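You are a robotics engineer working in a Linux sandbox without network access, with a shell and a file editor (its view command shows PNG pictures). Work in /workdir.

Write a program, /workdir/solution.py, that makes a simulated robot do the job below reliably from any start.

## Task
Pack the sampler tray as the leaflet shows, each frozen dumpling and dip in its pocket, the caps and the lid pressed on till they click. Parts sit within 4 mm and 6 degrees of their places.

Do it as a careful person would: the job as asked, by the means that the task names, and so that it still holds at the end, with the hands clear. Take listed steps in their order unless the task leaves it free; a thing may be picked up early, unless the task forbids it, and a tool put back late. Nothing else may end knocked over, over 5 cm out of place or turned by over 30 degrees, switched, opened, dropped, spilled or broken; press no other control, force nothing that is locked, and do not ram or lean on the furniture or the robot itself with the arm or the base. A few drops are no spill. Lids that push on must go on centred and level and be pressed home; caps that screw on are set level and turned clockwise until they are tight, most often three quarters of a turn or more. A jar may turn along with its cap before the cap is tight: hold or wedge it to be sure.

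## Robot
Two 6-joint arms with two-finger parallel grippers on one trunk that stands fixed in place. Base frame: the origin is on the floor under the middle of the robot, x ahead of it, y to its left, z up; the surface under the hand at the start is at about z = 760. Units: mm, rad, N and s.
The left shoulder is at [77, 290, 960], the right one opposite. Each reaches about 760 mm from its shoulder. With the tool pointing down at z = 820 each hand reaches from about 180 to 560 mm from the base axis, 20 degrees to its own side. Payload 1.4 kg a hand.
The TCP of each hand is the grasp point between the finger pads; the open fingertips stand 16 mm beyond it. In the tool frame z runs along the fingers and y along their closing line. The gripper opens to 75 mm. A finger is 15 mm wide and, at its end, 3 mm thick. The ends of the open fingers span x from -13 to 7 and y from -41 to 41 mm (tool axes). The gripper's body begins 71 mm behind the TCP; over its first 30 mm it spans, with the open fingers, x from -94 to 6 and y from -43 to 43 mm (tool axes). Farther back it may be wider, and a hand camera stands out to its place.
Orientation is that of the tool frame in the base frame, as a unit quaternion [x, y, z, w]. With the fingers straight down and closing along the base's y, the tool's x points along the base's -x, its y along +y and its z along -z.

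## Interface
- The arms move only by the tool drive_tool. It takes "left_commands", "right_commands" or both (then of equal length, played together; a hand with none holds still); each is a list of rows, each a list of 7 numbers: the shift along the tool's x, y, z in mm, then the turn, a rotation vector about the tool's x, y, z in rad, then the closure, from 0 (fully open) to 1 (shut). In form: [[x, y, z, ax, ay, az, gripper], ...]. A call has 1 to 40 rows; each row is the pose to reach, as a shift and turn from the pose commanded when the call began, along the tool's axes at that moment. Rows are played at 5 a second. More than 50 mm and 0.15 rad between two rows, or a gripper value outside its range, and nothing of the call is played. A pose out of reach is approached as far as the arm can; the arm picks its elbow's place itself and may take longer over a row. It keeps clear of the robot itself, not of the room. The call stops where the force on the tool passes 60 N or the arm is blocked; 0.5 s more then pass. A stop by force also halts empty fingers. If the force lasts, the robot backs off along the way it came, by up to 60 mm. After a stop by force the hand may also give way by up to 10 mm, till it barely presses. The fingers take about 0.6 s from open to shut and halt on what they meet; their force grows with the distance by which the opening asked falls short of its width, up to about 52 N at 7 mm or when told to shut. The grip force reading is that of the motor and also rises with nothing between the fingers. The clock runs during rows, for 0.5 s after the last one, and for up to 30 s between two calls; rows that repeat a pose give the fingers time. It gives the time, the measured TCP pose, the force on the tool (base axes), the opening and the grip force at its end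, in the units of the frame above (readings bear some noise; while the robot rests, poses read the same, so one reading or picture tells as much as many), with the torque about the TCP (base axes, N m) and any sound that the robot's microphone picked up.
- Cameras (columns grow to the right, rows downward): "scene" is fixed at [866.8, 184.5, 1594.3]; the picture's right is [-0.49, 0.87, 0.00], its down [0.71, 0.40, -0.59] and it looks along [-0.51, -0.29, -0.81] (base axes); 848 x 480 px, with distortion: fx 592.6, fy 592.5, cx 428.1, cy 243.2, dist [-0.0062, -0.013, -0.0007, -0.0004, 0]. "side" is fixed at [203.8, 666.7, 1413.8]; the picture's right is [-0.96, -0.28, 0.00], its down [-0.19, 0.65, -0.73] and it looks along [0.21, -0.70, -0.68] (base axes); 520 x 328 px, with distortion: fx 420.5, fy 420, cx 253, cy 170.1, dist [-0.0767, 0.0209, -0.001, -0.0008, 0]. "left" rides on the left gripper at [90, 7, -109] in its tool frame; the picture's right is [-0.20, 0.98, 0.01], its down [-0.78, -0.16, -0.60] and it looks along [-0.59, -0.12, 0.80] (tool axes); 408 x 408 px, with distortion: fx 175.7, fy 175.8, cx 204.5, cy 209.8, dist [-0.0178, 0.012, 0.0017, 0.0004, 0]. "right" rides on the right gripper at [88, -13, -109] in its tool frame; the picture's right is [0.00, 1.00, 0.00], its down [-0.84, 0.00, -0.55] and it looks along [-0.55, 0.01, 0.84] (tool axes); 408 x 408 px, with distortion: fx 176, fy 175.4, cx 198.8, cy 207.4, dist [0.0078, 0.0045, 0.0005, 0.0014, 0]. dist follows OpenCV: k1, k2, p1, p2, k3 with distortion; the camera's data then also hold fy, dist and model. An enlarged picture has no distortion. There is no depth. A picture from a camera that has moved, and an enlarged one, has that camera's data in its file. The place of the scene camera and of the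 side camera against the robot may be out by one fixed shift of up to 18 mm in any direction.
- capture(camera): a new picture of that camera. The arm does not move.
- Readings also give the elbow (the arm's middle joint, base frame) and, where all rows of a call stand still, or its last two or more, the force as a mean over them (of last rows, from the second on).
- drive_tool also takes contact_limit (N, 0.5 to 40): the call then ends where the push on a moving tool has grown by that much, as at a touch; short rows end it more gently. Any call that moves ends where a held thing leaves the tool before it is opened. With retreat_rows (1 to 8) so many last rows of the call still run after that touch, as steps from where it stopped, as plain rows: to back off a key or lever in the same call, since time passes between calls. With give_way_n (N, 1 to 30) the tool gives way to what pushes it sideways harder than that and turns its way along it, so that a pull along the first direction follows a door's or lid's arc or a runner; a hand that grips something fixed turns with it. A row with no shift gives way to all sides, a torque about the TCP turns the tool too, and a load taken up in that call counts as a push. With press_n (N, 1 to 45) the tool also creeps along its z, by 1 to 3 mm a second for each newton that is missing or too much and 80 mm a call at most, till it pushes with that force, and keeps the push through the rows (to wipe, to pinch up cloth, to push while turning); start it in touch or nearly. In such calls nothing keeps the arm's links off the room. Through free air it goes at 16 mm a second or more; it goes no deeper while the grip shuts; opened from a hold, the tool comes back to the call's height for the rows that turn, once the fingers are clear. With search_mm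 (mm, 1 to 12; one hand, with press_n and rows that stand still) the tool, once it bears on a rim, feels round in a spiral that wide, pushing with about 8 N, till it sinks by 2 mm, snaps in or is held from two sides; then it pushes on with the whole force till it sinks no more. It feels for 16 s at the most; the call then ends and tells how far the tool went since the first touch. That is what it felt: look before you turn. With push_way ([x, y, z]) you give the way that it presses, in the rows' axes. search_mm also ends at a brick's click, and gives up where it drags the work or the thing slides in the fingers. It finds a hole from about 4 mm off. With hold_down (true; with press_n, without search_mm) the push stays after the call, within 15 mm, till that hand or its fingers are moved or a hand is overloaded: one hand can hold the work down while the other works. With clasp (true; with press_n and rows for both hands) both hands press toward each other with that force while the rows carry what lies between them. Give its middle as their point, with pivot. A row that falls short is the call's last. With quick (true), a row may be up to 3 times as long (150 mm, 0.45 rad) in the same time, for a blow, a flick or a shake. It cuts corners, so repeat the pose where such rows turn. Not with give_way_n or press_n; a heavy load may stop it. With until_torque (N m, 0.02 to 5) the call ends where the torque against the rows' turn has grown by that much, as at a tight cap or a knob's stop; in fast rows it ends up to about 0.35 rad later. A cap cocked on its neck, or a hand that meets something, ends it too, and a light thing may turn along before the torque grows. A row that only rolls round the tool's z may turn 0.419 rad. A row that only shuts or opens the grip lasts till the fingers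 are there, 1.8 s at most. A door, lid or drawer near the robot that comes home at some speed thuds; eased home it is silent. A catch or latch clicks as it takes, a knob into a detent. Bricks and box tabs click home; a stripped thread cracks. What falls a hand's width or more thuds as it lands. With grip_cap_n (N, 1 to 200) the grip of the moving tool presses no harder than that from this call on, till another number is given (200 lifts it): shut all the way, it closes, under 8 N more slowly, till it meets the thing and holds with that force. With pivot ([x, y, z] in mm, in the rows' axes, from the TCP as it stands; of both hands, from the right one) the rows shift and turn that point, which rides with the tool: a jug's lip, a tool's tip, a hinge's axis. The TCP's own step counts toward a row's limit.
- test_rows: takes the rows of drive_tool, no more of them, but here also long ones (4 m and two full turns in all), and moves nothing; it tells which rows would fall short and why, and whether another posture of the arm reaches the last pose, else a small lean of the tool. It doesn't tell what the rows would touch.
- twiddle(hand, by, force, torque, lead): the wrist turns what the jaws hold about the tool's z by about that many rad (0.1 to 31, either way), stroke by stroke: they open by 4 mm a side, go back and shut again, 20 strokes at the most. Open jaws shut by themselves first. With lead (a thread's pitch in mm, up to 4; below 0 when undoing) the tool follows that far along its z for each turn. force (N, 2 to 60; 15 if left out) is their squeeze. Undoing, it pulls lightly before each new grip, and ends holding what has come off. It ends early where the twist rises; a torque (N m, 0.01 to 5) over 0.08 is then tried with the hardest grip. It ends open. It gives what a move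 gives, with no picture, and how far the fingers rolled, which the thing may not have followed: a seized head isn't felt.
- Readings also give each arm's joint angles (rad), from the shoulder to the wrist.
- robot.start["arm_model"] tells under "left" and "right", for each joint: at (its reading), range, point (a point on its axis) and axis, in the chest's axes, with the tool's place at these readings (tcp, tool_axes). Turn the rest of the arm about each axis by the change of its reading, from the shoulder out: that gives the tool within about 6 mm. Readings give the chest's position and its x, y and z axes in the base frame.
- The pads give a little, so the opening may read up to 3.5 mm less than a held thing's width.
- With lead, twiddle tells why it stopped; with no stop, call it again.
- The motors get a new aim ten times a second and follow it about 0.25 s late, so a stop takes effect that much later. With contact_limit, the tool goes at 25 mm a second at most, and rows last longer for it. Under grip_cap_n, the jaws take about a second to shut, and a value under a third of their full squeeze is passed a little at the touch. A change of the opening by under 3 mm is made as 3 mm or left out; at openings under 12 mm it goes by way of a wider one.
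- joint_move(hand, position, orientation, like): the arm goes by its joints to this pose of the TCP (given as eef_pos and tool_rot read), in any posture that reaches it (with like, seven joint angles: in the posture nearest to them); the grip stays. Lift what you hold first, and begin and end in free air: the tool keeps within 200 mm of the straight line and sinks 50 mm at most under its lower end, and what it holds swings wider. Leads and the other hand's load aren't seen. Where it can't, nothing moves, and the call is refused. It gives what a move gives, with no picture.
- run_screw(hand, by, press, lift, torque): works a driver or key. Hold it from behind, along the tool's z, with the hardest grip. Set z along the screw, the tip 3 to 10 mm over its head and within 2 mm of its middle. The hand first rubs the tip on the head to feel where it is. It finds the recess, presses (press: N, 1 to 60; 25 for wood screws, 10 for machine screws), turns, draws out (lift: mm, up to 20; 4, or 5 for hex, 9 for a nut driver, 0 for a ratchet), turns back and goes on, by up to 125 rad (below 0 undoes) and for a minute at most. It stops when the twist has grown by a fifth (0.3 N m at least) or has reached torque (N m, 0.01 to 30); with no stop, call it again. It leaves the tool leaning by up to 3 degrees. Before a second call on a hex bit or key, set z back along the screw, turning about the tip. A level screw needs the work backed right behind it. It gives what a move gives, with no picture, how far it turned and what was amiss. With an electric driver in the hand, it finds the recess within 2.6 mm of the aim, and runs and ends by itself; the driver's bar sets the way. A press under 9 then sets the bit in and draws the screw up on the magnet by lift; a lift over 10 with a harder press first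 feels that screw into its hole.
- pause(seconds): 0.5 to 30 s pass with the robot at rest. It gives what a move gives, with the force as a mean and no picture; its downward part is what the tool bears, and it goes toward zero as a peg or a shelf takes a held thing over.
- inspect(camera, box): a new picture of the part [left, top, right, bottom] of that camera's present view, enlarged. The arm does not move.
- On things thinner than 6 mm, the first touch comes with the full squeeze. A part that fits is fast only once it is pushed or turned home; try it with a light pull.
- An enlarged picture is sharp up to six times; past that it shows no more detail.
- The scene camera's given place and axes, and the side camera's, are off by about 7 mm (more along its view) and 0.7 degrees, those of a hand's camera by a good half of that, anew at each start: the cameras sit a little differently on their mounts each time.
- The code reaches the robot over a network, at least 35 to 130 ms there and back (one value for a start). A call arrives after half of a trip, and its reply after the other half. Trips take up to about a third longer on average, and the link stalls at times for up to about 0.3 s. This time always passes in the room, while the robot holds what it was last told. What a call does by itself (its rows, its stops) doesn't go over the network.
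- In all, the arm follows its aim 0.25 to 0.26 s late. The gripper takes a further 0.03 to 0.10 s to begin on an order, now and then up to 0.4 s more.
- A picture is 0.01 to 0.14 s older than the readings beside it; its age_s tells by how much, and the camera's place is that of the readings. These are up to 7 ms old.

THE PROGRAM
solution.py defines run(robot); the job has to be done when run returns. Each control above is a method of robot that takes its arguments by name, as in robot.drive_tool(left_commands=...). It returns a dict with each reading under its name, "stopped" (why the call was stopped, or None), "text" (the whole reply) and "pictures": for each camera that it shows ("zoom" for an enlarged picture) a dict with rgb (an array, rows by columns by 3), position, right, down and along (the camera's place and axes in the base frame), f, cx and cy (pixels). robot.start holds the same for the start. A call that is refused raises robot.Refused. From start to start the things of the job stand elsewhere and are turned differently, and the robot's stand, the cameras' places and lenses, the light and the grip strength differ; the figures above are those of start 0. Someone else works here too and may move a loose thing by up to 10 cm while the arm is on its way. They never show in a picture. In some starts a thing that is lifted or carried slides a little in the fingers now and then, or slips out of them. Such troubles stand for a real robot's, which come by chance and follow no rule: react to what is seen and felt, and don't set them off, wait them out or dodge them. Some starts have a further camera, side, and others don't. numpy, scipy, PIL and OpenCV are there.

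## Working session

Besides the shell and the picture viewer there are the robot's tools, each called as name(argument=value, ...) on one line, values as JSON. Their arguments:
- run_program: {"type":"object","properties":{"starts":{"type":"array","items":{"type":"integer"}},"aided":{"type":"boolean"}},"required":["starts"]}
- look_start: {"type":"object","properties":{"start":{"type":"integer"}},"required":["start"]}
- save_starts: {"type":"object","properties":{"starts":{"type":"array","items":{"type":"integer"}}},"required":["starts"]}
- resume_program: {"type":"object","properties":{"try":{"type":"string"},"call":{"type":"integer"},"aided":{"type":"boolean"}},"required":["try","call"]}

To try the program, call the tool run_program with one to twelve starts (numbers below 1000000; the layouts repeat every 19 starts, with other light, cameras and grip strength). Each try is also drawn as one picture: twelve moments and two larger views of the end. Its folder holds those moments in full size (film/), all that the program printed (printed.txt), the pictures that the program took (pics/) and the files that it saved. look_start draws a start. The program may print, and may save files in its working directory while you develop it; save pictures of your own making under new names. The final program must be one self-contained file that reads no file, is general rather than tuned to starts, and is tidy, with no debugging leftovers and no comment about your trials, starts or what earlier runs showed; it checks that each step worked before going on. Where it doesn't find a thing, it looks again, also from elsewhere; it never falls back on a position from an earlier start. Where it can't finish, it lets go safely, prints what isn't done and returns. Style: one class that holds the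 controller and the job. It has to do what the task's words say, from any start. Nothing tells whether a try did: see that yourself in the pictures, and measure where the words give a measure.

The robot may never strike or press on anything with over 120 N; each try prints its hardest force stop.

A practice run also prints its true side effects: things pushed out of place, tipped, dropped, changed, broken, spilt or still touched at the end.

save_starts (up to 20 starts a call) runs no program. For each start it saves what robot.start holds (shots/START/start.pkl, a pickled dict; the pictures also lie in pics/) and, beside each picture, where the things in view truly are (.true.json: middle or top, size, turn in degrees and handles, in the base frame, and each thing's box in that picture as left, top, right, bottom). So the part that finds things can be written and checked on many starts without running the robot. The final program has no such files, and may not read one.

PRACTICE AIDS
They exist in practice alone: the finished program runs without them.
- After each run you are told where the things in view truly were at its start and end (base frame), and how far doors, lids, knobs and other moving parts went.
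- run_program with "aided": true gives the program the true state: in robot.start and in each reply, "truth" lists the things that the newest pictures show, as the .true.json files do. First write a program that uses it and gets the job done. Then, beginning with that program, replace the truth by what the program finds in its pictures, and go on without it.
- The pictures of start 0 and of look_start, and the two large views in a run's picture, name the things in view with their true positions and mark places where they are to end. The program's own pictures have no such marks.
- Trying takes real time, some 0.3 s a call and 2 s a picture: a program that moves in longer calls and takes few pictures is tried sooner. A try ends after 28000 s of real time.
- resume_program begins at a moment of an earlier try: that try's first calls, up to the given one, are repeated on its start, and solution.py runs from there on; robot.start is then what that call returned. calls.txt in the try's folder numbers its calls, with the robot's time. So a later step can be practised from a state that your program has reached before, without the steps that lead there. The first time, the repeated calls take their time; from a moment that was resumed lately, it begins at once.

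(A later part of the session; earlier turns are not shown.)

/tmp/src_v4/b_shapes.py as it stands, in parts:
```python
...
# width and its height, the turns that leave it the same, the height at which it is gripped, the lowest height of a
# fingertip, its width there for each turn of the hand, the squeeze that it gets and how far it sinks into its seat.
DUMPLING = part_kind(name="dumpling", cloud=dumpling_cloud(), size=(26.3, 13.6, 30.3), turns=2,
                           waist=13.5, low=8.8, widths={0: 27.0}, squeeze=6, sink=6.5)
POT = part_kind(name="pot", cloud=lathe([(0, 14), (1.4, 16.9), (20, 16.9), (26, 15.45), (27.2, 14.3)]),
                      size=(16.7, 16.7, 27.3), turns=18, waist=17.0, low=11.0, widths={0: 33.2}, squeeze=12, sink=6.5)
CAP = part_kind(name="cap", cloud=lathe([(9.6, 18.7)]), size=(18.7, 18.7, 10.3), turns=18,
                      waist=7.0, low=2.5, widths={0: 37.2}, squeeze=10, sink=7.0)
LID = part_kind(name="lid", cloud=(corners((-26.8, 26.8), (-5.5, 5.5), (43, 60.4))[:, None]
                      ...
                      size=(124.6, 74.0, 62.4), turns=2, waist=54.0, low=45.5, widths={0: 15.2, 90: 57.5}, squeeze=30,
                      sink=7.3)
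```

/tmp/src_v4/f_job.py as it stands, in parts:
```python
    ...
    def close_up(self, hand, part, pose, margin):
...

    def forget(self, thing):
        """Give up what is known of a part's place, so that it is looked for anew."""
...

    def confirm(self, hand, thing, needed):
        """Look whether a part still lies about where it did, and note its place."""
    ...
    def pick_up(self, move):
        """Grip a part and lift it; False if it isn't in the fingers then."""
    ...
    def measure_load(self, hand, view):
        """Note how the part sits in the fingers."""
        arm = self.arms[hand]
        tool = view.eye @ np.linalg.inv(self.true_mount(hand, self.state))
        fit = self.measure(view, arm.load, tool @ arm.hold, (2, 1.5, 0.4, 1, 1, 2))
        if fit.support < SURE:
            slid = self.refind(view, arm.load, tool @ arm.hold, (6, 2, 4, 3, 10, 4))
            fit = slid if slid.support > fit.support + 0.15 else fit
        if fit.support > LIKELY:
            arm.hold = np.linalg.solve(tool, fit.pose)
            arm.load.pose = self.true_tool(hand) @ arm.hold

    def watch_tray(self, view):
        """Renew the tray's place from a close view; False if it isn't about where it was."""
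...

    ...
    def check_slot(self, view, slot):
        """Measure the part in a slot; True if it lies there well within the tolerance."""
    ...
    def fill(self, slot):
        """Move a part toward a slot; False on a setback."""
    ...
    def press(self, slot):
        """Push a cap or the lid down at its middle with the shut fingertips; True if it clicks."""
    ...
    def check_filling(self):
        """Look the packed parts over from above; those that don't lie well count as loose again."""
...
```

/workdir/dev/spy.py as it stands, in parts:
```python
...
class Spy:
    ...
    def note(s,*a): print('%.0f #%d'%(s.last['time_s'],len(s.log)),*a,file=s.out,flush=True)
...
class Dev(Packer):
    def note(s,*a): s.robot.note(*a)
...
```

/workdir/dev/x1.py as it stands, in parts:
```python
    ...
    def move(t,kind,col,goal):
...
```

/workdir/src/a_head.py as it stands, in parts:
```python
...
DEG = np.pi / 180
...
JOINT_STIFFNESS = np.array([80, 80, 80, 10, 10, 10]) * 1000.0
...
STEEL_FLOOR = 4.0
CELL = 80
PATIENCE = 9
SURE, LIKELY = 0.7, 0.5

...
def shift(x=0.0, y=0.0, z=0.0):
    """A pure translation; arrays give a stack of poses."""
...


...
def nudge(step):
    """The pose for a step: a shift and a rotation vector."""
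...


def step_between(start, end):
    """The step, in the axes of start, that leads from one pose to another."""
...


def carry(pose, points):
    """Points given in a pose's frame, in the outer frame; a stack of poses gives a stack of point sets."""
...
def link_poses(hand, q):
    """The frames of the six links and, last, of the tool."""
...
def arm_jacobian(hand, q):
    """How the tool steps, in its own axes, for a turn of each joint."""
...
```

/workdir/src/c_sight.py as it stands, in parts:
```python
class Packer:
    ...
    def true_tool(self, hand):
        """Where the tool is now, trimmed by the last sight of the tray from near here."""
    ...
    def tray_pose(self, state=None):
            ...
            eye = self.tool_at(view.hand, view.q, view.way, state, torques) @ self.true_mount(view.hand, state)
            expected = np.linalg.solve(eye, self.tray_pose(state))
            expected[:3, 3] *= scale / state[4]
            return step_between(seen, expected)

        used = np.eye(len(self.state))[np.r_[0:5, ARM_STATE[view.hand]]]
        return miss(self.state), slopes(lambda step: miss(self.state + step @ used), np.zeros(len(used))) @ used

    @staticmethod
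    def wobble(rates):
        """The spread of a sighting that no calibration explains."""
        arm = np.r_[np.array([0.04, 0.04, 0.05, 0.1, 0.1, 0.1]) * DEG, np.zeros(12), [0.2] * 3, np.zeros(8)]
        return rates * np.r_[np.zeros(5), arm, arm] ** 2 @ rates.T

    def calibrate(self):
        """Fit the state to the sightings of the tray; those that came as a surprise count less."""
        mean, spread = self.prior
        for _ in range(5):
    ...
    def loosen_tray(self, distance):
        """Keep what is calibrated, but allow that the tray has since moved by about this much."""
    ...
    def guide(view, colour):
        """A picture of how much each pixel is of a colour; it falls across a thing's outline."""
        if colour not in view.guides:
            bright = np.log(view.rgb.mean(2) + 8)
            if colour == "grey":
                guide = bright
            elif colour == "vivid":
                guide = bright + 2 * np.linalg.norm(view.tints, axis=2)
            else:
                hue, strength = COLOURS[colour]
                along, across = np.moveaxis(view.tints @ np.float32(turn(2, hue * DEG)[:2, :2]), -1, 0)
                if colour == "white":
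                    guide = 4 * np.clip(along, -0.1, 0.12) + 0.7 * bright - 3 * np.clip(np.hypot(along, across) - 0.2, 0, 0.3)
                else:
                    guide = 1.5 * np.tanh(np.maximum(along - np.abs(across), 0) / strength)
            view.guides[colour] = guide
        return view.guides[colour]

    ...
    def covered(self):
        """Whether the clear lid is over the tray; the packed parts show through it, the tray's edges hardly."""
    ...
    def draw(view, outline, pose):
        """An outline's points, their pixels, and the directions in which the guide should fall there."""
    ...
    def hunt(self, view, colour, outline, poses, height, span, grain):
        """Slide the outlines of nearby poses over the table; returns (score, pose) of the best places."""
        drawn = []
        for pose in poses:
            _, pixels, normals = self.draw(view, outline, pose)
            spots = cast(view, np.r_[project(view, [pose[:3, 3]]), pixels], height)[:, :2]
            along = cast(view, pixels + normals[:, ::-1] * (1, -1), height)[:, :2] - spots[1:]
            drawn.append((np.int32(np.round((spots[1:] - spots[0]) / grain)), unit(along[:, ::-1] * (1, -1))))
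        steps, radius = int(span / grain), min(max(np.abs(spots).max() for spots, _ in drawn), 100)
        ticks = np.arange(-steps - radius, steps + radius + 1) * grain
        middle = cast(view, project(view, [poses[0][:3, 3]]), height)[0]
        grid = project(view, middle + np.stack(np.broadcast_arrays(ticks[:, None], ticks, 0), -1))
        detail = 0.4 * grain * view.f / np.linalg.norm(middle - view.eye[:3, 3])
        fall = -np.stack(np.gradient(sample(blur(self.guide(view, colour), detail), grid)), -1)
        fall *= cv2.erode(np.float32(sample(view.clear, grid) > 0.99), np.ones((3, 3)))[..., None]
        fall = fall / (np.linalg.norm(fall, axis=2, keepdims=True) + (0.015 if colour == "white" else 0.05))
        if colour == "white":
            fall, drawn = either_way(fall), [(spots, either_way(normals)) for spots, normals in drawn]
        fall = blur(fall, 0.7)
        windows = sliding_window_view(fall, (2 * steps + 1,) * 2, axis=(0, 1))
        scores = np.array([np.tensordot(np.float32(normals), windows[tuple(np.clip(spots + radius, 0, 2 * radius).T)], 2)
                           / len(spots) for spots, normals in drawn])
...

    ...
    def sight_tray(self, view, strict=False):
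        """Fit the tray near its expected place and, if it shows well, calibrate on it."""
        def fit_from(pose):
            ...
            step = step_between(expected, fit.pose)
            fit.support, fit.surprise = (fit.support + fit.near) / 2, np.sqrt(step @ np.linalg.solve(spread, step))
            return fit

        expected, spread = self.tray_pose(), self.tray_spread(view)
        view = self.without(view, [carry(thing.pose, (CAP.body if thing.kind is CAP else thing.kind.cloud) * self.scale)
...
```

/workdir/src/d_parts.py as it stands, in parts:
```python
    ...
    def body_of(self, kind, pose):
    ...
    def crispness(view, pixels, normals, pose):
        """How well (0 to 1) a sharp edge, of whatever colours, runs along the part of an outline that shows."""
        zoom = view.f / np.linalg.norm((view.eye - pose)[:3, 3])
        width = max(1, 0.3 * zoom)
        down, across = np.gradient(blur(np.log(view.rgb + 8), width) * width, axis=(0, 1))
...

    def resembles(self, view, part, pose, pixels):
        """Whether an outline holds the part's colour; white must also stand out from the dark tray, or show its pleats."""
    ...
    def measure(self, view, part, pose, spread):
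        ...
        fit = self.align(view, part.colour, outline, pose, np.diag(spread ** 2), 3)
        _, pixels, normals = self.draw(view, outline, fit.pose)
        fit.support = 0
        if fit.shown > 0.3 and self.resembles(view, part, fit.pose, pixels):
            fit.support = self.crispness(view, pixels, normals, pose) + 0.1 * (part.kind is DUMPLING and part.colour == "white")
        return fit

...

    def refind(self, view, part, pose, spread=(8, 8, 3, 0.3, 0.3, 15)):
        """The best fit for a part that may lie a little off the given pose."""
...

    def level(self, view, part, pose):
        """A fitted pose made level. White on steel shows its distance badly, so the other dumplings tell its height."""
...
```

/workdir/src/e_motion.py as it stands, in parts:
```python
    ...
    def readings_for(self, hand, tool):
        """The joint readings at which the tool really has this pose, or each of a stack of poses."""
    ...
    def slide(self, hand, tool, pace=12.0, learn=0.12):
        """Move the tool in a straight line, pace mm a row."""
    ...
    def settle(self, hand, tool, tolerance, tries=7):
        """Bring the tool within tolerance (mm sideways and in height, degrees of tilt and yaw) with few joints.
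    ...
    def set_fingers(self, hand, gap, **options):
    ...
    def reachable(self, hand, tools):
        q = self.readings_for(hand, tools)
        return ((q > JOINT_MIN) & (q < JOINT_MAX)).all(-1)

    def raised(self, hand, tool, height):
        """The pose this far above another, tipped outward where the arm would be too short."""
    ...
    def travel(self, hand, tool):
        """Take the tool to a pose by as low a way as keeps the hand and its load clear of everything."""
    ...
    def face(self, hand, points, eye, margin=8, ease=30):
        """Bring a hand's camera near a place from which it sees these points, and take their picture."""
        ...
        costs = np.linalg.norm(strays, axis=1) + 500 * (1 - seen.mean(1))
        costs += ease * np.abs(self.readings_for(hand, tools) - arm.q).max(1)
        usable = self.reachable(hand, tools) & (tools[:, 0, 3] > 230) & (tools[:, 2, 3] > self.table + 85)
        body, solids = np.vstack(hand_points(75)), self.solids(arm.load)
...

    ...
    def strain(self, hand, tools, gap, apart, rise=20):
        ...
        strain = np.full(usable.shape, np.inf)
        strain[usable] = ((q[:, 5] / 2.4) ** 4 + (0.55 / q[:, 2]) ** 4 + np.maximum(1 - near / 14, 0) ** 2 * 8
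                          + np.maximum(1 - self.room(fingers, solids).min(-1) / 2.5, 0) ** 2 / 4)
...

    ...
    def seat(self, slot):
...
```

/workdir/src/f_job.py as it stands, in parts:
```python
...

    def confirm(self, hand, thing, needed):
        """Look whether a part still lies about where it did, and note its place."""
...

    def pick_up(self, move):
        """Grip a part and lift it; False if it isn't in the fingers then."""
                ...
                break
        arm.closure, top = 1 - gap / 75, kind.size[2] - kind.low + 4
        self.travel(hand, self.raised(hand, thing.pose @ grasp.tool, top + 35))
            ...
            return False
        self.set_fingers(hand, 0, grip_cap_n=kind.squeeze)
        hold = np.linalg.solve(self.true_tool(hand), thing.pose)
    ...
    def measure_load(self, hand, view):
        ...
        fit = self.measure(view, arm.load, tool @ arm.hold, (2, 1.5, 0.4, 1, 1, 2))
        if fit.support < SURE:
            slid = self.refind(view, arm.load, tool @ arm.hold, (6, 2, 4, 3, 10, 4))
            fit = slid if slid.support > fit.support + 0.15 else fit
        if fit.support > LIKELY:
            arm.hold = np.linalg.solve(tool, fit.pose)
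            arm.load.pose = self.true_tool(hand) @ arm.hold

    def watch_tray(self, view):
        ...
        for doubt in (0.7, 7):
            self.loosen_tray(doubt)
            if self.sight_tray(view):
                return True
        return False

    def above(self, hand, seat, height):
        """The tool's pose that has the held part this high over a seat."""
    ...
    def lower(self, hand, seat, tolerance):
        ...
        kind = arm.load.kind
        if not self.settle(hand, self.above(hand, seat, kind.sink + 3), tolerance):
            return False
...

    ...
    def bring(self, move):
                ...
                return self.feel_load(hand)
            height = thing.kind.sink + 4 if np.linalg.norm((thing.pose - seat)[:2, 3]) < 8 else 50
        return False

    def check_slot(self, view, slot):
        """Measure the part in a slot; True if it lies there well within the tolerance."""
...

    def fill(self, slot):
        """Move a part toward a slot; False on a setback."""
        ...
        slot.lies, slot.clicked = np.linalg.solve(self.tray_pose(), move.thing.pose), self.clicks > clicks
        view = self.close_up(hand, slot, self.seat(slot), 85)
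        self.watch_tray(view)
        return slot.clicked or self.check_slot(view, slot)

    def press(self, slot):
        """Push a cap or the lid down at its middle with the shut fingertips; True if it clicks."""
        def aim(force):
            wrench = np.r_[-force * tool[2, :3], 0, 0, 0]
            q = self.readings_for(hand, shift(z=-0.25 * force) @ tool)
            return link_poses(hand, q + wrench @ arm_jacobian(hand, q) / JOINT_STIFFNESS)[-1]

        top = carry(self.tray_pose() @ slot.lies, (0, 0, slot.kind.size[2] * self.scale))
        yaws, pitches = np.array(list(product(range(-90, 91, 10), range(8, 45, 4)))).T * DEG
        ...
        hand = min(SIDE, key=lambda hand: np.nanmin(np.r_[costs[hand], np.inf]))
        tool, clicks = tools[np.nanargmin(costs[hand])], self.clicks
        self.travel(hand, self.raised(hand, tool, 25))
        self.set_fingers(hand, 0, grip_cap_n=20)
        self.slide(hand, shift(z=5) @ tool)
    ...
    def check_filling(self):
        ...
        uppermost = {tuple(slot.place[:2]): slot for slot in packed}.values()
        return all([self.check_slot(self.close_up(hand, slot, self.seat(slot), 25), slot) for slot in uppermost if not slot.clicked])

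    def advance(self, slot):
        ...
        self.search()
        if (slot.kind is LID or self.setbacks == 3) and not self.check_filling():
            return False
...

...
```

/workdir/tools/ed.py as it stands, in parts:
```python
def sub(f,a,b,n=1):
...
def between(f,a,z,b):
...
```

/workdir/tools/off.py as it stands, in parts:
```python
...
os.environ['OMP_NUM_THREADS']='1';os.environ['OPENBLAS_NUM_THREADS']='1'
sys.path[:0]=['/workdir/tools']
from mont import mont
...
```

```bash
cd /workdir/tools && cat > /tmp/e4.py <<'EOF'
import sys; sys.path.insert(0,'/workdir/tools')
from ed import *
sub('c_sight.py','''            elif colour == "vivid":
                guide = bright + 2 * np.linalg.norm(view.tints, axis=2)
''','')
sub('d_parts.py','''    @staticmethod
    def crispness(view, pixels, normals, pose):''','''    def crispness(self, view, outline, pose):''')
sub('d_parts.py','''        zoom = view.f / np.linalg.norm((view.eye - pose)[:3, 3])
        width''','''        _, pixels, normals = self.draw(view, outline, pose)
        zoom = view.f / np.linalg.norm((view.eye - pose)[:3, 3])
        width''')
sub('d_parts.py','''        _, pixels, normals = self.draw(view, outline, fit.pose)
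        fit.support = 0
        if fit.shown > 0.3 and self.resembles(view, part, fit.pose, pixels):
            fit.support = self.crispness(view, pixels, normals, pose) +''','''        fit.support = 0
        if fit.shown > 0.3 and self.resembles(view, part, fit.pose, self.draw(view, outline, fit.pose)[1]):
            fit.support = self.crispness(view, outline, fit.pose) +''')
sub('c_sight.py','''            fit.support, fit.surprise = (fit.support + fit.near) / 2, np.sqrt(step @ np.linalg.solve(spread, step))
''','''            fit.support, fit.surprise = (fit.support + fit.near) / 2, np.sqrt(step @ np.linalg.solve(spread, step))
            if self.covered():
                fit.support = 0.18 + self.crispness(view, self.tray_outline, fit.pose)
''')
# kinds
sub('b_shapes.py','''the squeeze that it gets and how far it sinks into its seat.''','''the squeeze that it gets, how far it sinks into its seat and
# the height from which it is let down.''')
sub('b_shapes.py','squeeze=6, sink=6.5)','squeeze=6, sink=6.5, hover=9.5)')
sub('b_shapes.py','squeeze=12, sink=6.5)','squeeze=12, sink=6.5, hover=9.5)')
sub('b_shapes.py','squeeze=10, sink=7.0)','squeeze=10, sink=7.0, hover=10)')
sub('b_shapes.py','sink=7.3)','sink=7.3, hover=14)')
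sub('f_job.py','self.above(hand, seat, kind.sink + 3)','self.above(hand, seat, kind.hover)')
sub('f_job.py','height = thing.kind.sink + 4 if','height = thing.kind.hover + 1 if')
between('f_job.py','    def confirm(','    def pick_up(','''    def confirm(self, hand, thing, between_fingers):
        """Look whether a part still lies about where it did, and note its place."""
        view = self.close_up(hand, thing, thing.pose, 45)
        fit = self.refind(view, thing, thing.pose, *[(2, 2, 1.5, 0.2, 0.2, 2)] * between_fingers)
        if fit.support < (0.35 if between_fingers else LIKELY):
            self.forget(thing)
            return False
        thing.pose = self.level(view, thing, fit.pose)
        return True

    def approach(self, move):
        """Bring the open fingers down round a part, with an eye on it; False if they don't get there."""
        hand, thing, grasp = move.hand, move.thing, move.grasp
        top = thing.kind.size[2] - thing.kind.low + 4
        self.travel(hand, self.raised(hand, thing.pose @ grasp.tool, top + 35))
        for stage, height in enumerate((top, 0, 0, 0, 0)):
            if not self.confirm(hand, thing, stage > 1):
                return False
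            tool = self.raised(hand, thing.pose @ grasp.tool, height)
            if np.linalg.norm(step_between(self.true_tool(hand), tool)[:3]) < 2 + 0.8 * stage:
                return True
            self.slide(hand, tool)
            if not self.settle(hand, tool, (2, 3, 3, 3) if height else (1.3, 1, 2, 1.5)):
                return False
        return False

''')
between('f_job.py','        arm.closure, top = 1 - gap / 75','        self.set_fingers(hand, 0, grip_cap_n=kind.squeeze)','''        arm.closure = 1 - gap / 75
        if not self.approach(move):
            return False
''')
sub('f_job.py','''        if fit.support < SURE:
            slid''','''        if fit.support < SURE:
            slid''')
sub('f_job.py','''        if fit.support > LIKELY:
            arm.hold''','''        if fit.support > 0.4:
            arm.hold''')
sub('a_head.py','SURE, LIKELY = 0.7, 0.5','SURE, LIKELY = 0.62, 0.5')
sub('f_job.py','''            if self.sight_tray(view):
                return True
        return False

    def above''','''            if self.sight_tray(view, strict=doubt < 1):
                return True
        return False

    def above''')
between('f_job.py','    def check_slot(','    def fill(','''    def check_slot(self, hand, slot, limit):
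        """Measure the part in a slot, in doubt from three sides; True if it is within this share of the tolerance."""
        misses, self.last_seen = [], self.seat(slot)[:3, 3]
        for side in (0, 1, -1):
            if side:
                self.face(hand, self.body_of(slot.kind, self.seat(slot)), self.last_seen + (-50, 60 * side, 210))
            view = self.close_up(hand, slot, self.seat(slot), 70)
            self.watch_tray(view)
            fit = self.refind(view, slot, self.seat(slot), (4, 4, 0.5, 1, 1, 8))
            self.note("check", slot.colour, slot.kind.name, round(fit.support, 2), step_between(self.seat(slot), fit.pose) / (1, 1, 1, DEG, DEG, DEG))
            if fit.support > LIKELY:
                misses.append(step_between(self.seat(slot), fit.pose))
                miss = np.median(misses, axis=0)
                if max(np.linalg.norm(miss[:2]) / TOLERANCE[0], abs(miss[5]) / TOLERANCE[1]) < limit - 0.12 * (side > -1):
                    slot.lies = shift(*slot.place * self.scale) @ nudge(miss)
                    return True
        slot.lies = None
        if misses:
            pose = self.seat(slot) @ nudge(np.median(misses, axis=0) * (1, 1, 1, 0, 0, 1))
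            self.things.append(SimpleNamespace(kind=slot.kind, colour=slot.colour, pose=pose))
        return False

''')
sub('a_head.py','CELL = 80\n','TOLERANCE = 4.0, 6 * DEG\nCELL = 80\n')
sub('f_job.py','''        view = self.close_up(hand, slot, self.seat(slot), 85)
        self.watch_tray(view)
        return slot.clicked or self.check_slot(view, slot)
''','''        return slot.clicked or self.check_slot(hand, slot, 0.83)
''')
between('f_job.py','    def press(','        top = carry(','''    def press(self, slot):
        """Push a cap or the lid down at its middle with the shut fingertips; True if it clicks."""
        def aim(force):
            wrench = np.r_[-force * tool[2, :3], 0, 0, 0]
            q = self.readings_for(hand, np.linalg.solve(self.arms[hand].trim, shift(z=-0.25 * force) @ tool))
            return link_poses(hand, q + wrench @ arm_jacobian(hand, q) / JOINT_STIFFNESS)[-1]

''')
sub('f_job.py','''        tool, clicks = tools[np.nanargmin(costs[hand])], self.clicks
        self.travel(hand, self.raised(hand, tool, 25))
''','''        tool, clicks, tray = tools[np.nanargmin(costs[hand])], self.clicks, self.tray_pose()
        self.travel(hand, self.raised(hand, tool, 25))
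        self.watch_tray(self.close_up(hand, slot, self.seat(slot), 85))
        tool = self.tray_pose() @ np.linalg.solve(tray, tool)
''')
sub('f_job.py','''        view = self.close_up(hand, slot, self.seat(slot), 85)
        self.watch_tray(view)
        if not slot.clicked and self.check_slot(view, slot) and self.setbacks % 2:
            slot.lies = None
''','''        if not slot.clicked:
            self.check_slot(hand, slot, 0.83 * (1 - self.setbacks % 2))  # every second time, it is set on anew
''')
sub('f_job.py','''        self.loosen_tray(doubt)
        for y, yaw''','''        if doubt:
            self.loosen_tray(doubt)
        for y, yaw''')
sub('f_job.py','self.check_slot(self.close_up(hand, slot, self.seat(slot), 25), slot)','self.check_slot(hand, slot, 0.93)')
sub('f_job.py','self.setbacks == 3) and not self.check_filling()','self.setbacks == 3) and not self.covered() and not self.check_filling()')
sub('e_motion.py','''        costs += ease * np.abs(self.readings_for(hand, tools) - arm.q).max(1)
''','''        q = self.readings_for(hand, tools)
        costs += ease * np.abs(q - arm.q).max(1) + 150 * np.maximum(1 - q[:, 2], 0)
''')
sub('e_motion.py','(0.55 / q[:, 2]) ** 4','(0.75 / q[:, 2]) ** 4')
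EOF
python /tmp/e4.py; cd ..; sh tools/mk.sh full; cat tools/t_plan.py; cat runs/016_start55/printed.txt | head -30
```

```text
from off import *
from t_lay import truth
def job(a):
    s,seed=a;P=Packer(SimpleNamespace(start=pickle.load(open('/workdir/shots/0/start.pkl','rb'))));T=[t for t in truth(s) if 'tilt' in t];rng=np.random.default_rng(seed+s)
    tr=[t for t in T if 'black' in t['name']][0];P.state[:5]=*tr['centre'][:2],tr['foot_top_z'][1],tr['yaw']*DEG,tr['size'][0]/251
    if seed:
        for h in SIDE: P.state[ARM_STATE[h]][:6]=rng.normal(size=6)*[.5,.5,.5,3,1.5,3]*DEG
    for t in T:
        n=t['name'];k=DUMPLING if n.endswith('dumpling') else POT if 'dip' in n else CAP if 'cap' in n else LID if 'lid' in n else None
        if k: P.things.append(SimpleNamespace(kind=k,colour=next((c for c in COLOURS if c in n),'teal'),pose=shift(*t['centre'][:2],t['foot_top_z'][0])@turn(2,t['yaw']*DEG)))
    plan='purple green white green white purple white purple green'.split()
    S=[(DUMPLING,c,(*at,-6.5)) for st in('white','green','purple') for c,at in zip(plan,LONG_POCKETS) if c==st]+[(POT,c,(*at,-6.5)) for c,at in zip(('yellow','red'),ROUND_POCKETS)]+[(CAP,'white',(*at,15)) for at in ROUND_POCKETS]+[(LID,'teal',(0,0,-6))]
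    P.slots=[SimpleNamespace(kind=k,colour=c,place=np.array(p),lies=None) for k,c,p in S]
    feet=lambda L:np.vstack([P.body_of(t.kind,t.pose@np.diag([.6,.6,0,1]))[:,:2] for t in L])
    P.steel=Delaunay(feet([t for t in P.things if t.kind is DUMPLING]));P.worktop=Delaunay(np.vstack([P.body_of(t.kind,t.pose)[:,:2] for t in P.things]));out=[];t0=time.time()
    for sl in P.slots:
        for i in range(3):
            try: m=P.plan(sl)
            except RuntimeError: out.append('FAIL');break
            R=(m.grasp.tool@FINGERS_DOWN)[:3,:3];e=Rotation.from_matrix(R).as_euler('ZXY',degrees=True)
            out.append('%s%s%d%s%s%s'%(m.hand[0],'x' if e[0]>45 else '',round(-e[2]),'/%d'%round(e[1]) if abs(e[1])>1 else '','(%.0f)'%m.cost if m.cost>3 and m.slot else '',' ' if m.slot else '>'))
            if m.slot: sl.lies=shift(*sl.place*P.scale);P.things=[t for t in P.things if t is not m.thing];break
            m.thing.pose=m.spot;out[-1]+='s' if m.spot[2,3]>P.table+1 else ''
    return '%d %.0fs '%(s,time.time()-t0)+''.join(out)
if __name__=='__main__':
    from multiprocessing import Pool
    for o in Pool(2).map(job,[(s,int(sys.argv[1])) for s in (map(int,sys.argv[2:]) if sys.argv[2:] else range(19))],1): print(o)
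```

```bash
cd /workdir/tools && cat > /tmp/e5.py <<'EOF'
import sys; sys.path.insert(0,'/workdir/tools')
from ed import *
sub('a_head.py','SURE, LIKELY = 0.62, 0.5\n','''SURE, LIKELY = 0.62, 0.5

# How far a part may be from its expected pose: mm along and degrees about its axes.
LOOSE, STRADDLED, SEATED = (8, 8, 3, 0.3, 0.3, 15), (2, 2, 1.5, 0.2, 0.2, 2), (4, 4, 0.5, 1, 1, 8)
HELD, SLIPPED = (2, 1.5, 0.4, 1, 1, 2), (6, 2, 4, 3, 10, 4)
''')
sub('d_parts.py','spread=(8, 8, 3, 0.3, 0.3, 15)','spread=LOOSE')
sub('f_job.py','*[(2, 2, 1.5, 0.2, 0.2, 2)] * between_fingers','STRADDLED if between_fingers else LOOSE')
sub('f_job.py','(4, 4, 0.5, 1, 1, 8)','SEATED')
sub('f_job.py','(2, 1.5, 0.4, 1, 1, 2)','HELD')
sub('f_job.py','(6, 2, 4, 3, 10, 4)','SLIPPED')
EOF
python /tmp/e5.py; time python t_plan.py 0; cd ..; sh tools/mk.sh full
```

```text
0 8s l30/3 l12 l12 r12/3 l6/-6 l18 l12/-3 l0>r0 l6/6 r12 r12 r6 r6 r6 
1 12s l36/3 l18 l-6 l30/-3(5) l6/-3 l18/6 l-12/6(3) l30(5) l0/6 r36 r18 r24 r18 rx30 
2 16s r24/3 r24 l24 r0/6 r6/-6 l6>sr12 r0/-6 r12(3) l12>sr0/-6 r6 r12 r6 r6 r12 
3 23s r-12 l36/3 l12/6 r42(5) l30/-3(5) r18/-3 l42(6) r36(5) l18/9(3) r12 r12 r12 r6 r12 
4 3s r24/3 l30 l18 r0/6 l18/-6 r6/-3 r0/6 r6 r0/-6 r6 r6 r6 r12 r24 
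5 6s l24 l6/3 l0/-6 l12/-3 l6/-3 l18 l0/-6 l18(4) l6/6 l30 l30 l36 r30 rx42(3) 
6 24s r18 l36/3 l-6 l12>r12/3 l0/-6(5) l0/-6>r6 l6>r18(4) l6/-3>r6 l12/9 r12 r12 r6 r6 r6 
7 33s l18/3>r0/6 l42/3 l24 l24>r0/6(5) l24>r0/3(3) l12>r12 l42/3(6) l36>r0 l18/6>r6/-3 r18 r12 r18 r12 r0 
8 18s r18 r30/-3 l18/3 l12>r0/-3 l24/-6(4) r30/3 r0/-3 r12(3) l12>r0/-6 r18 r6 r12 r6 r6 
9 26s r12 r30/-3 l24/-3>sr18 r18/6(4) l12/3>sr12/3 r36/-12(6) r30/3(6) r42(5) r18/-9(4) r12 r12 r6 r12 r24 
10 15s l-12/-6 l18 l0/3 l0/-6(5) l0/6 l12 l0/-3(4) l-6(4) l0/6 r30 l24 r30 r18 rx42(3) 
11 27s r18 r12/-3 r6/6 r18/6(3) l18/3>r0/6 l6/3>r12 l12>r0/6 r36(5) l6>sr0/-6 r6 r0 r6 r0 r6 
12 39s r42/-3(3) l12>r18/-3 l30 l12>r-6/6(5) l36/3(7) l18/-3>r12 r36/-6(9) l18/3>r0 l18>r0/-6 r18 r12 r18 r12 r24 
13 19s l6>r18 l18/3 l6 l-6/-3(5) l0/3 l12/6 l0/-3(4) l6>r6 l0/6 r12 r12 r12 r6 r12 
14 15s r0 r12/-3 r24 r6/-6 l18>sr0/6 l18/-9>sr12 r0/6 r24>r0 l30/-3>sr0/6 r0 r6 r6 r6 r18 
15 36s l12/9>r6/18(8) l42/12(6) l30 r30/-21(19) l36/3(8) r30/-6(4) l42/9(10) l24/3>r0/9(7) l30>r0/-6 r30 r24 r30 r18 r42>rx30 
16 8s r18 l24 r0/6 r12/6 l12/-3 l30 r12/3 l12>r0 l12/6 r12 r12 r6 r-12 r6 
17 7s l24 l6 l12/3 l6/-3 l0/-6 l18 l0/-6 l12(3) l0/6 r12 r12 r6 r6 r12 
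18 12s r12 l24 l12/6 l12/-3>r0/6 l12/-3 l30 r0/6 r18(4) l12/6 r6 r-12 r6 r6 r6 
real	2m55.326s
user	5m18.789s
sys	0m22.550s
```

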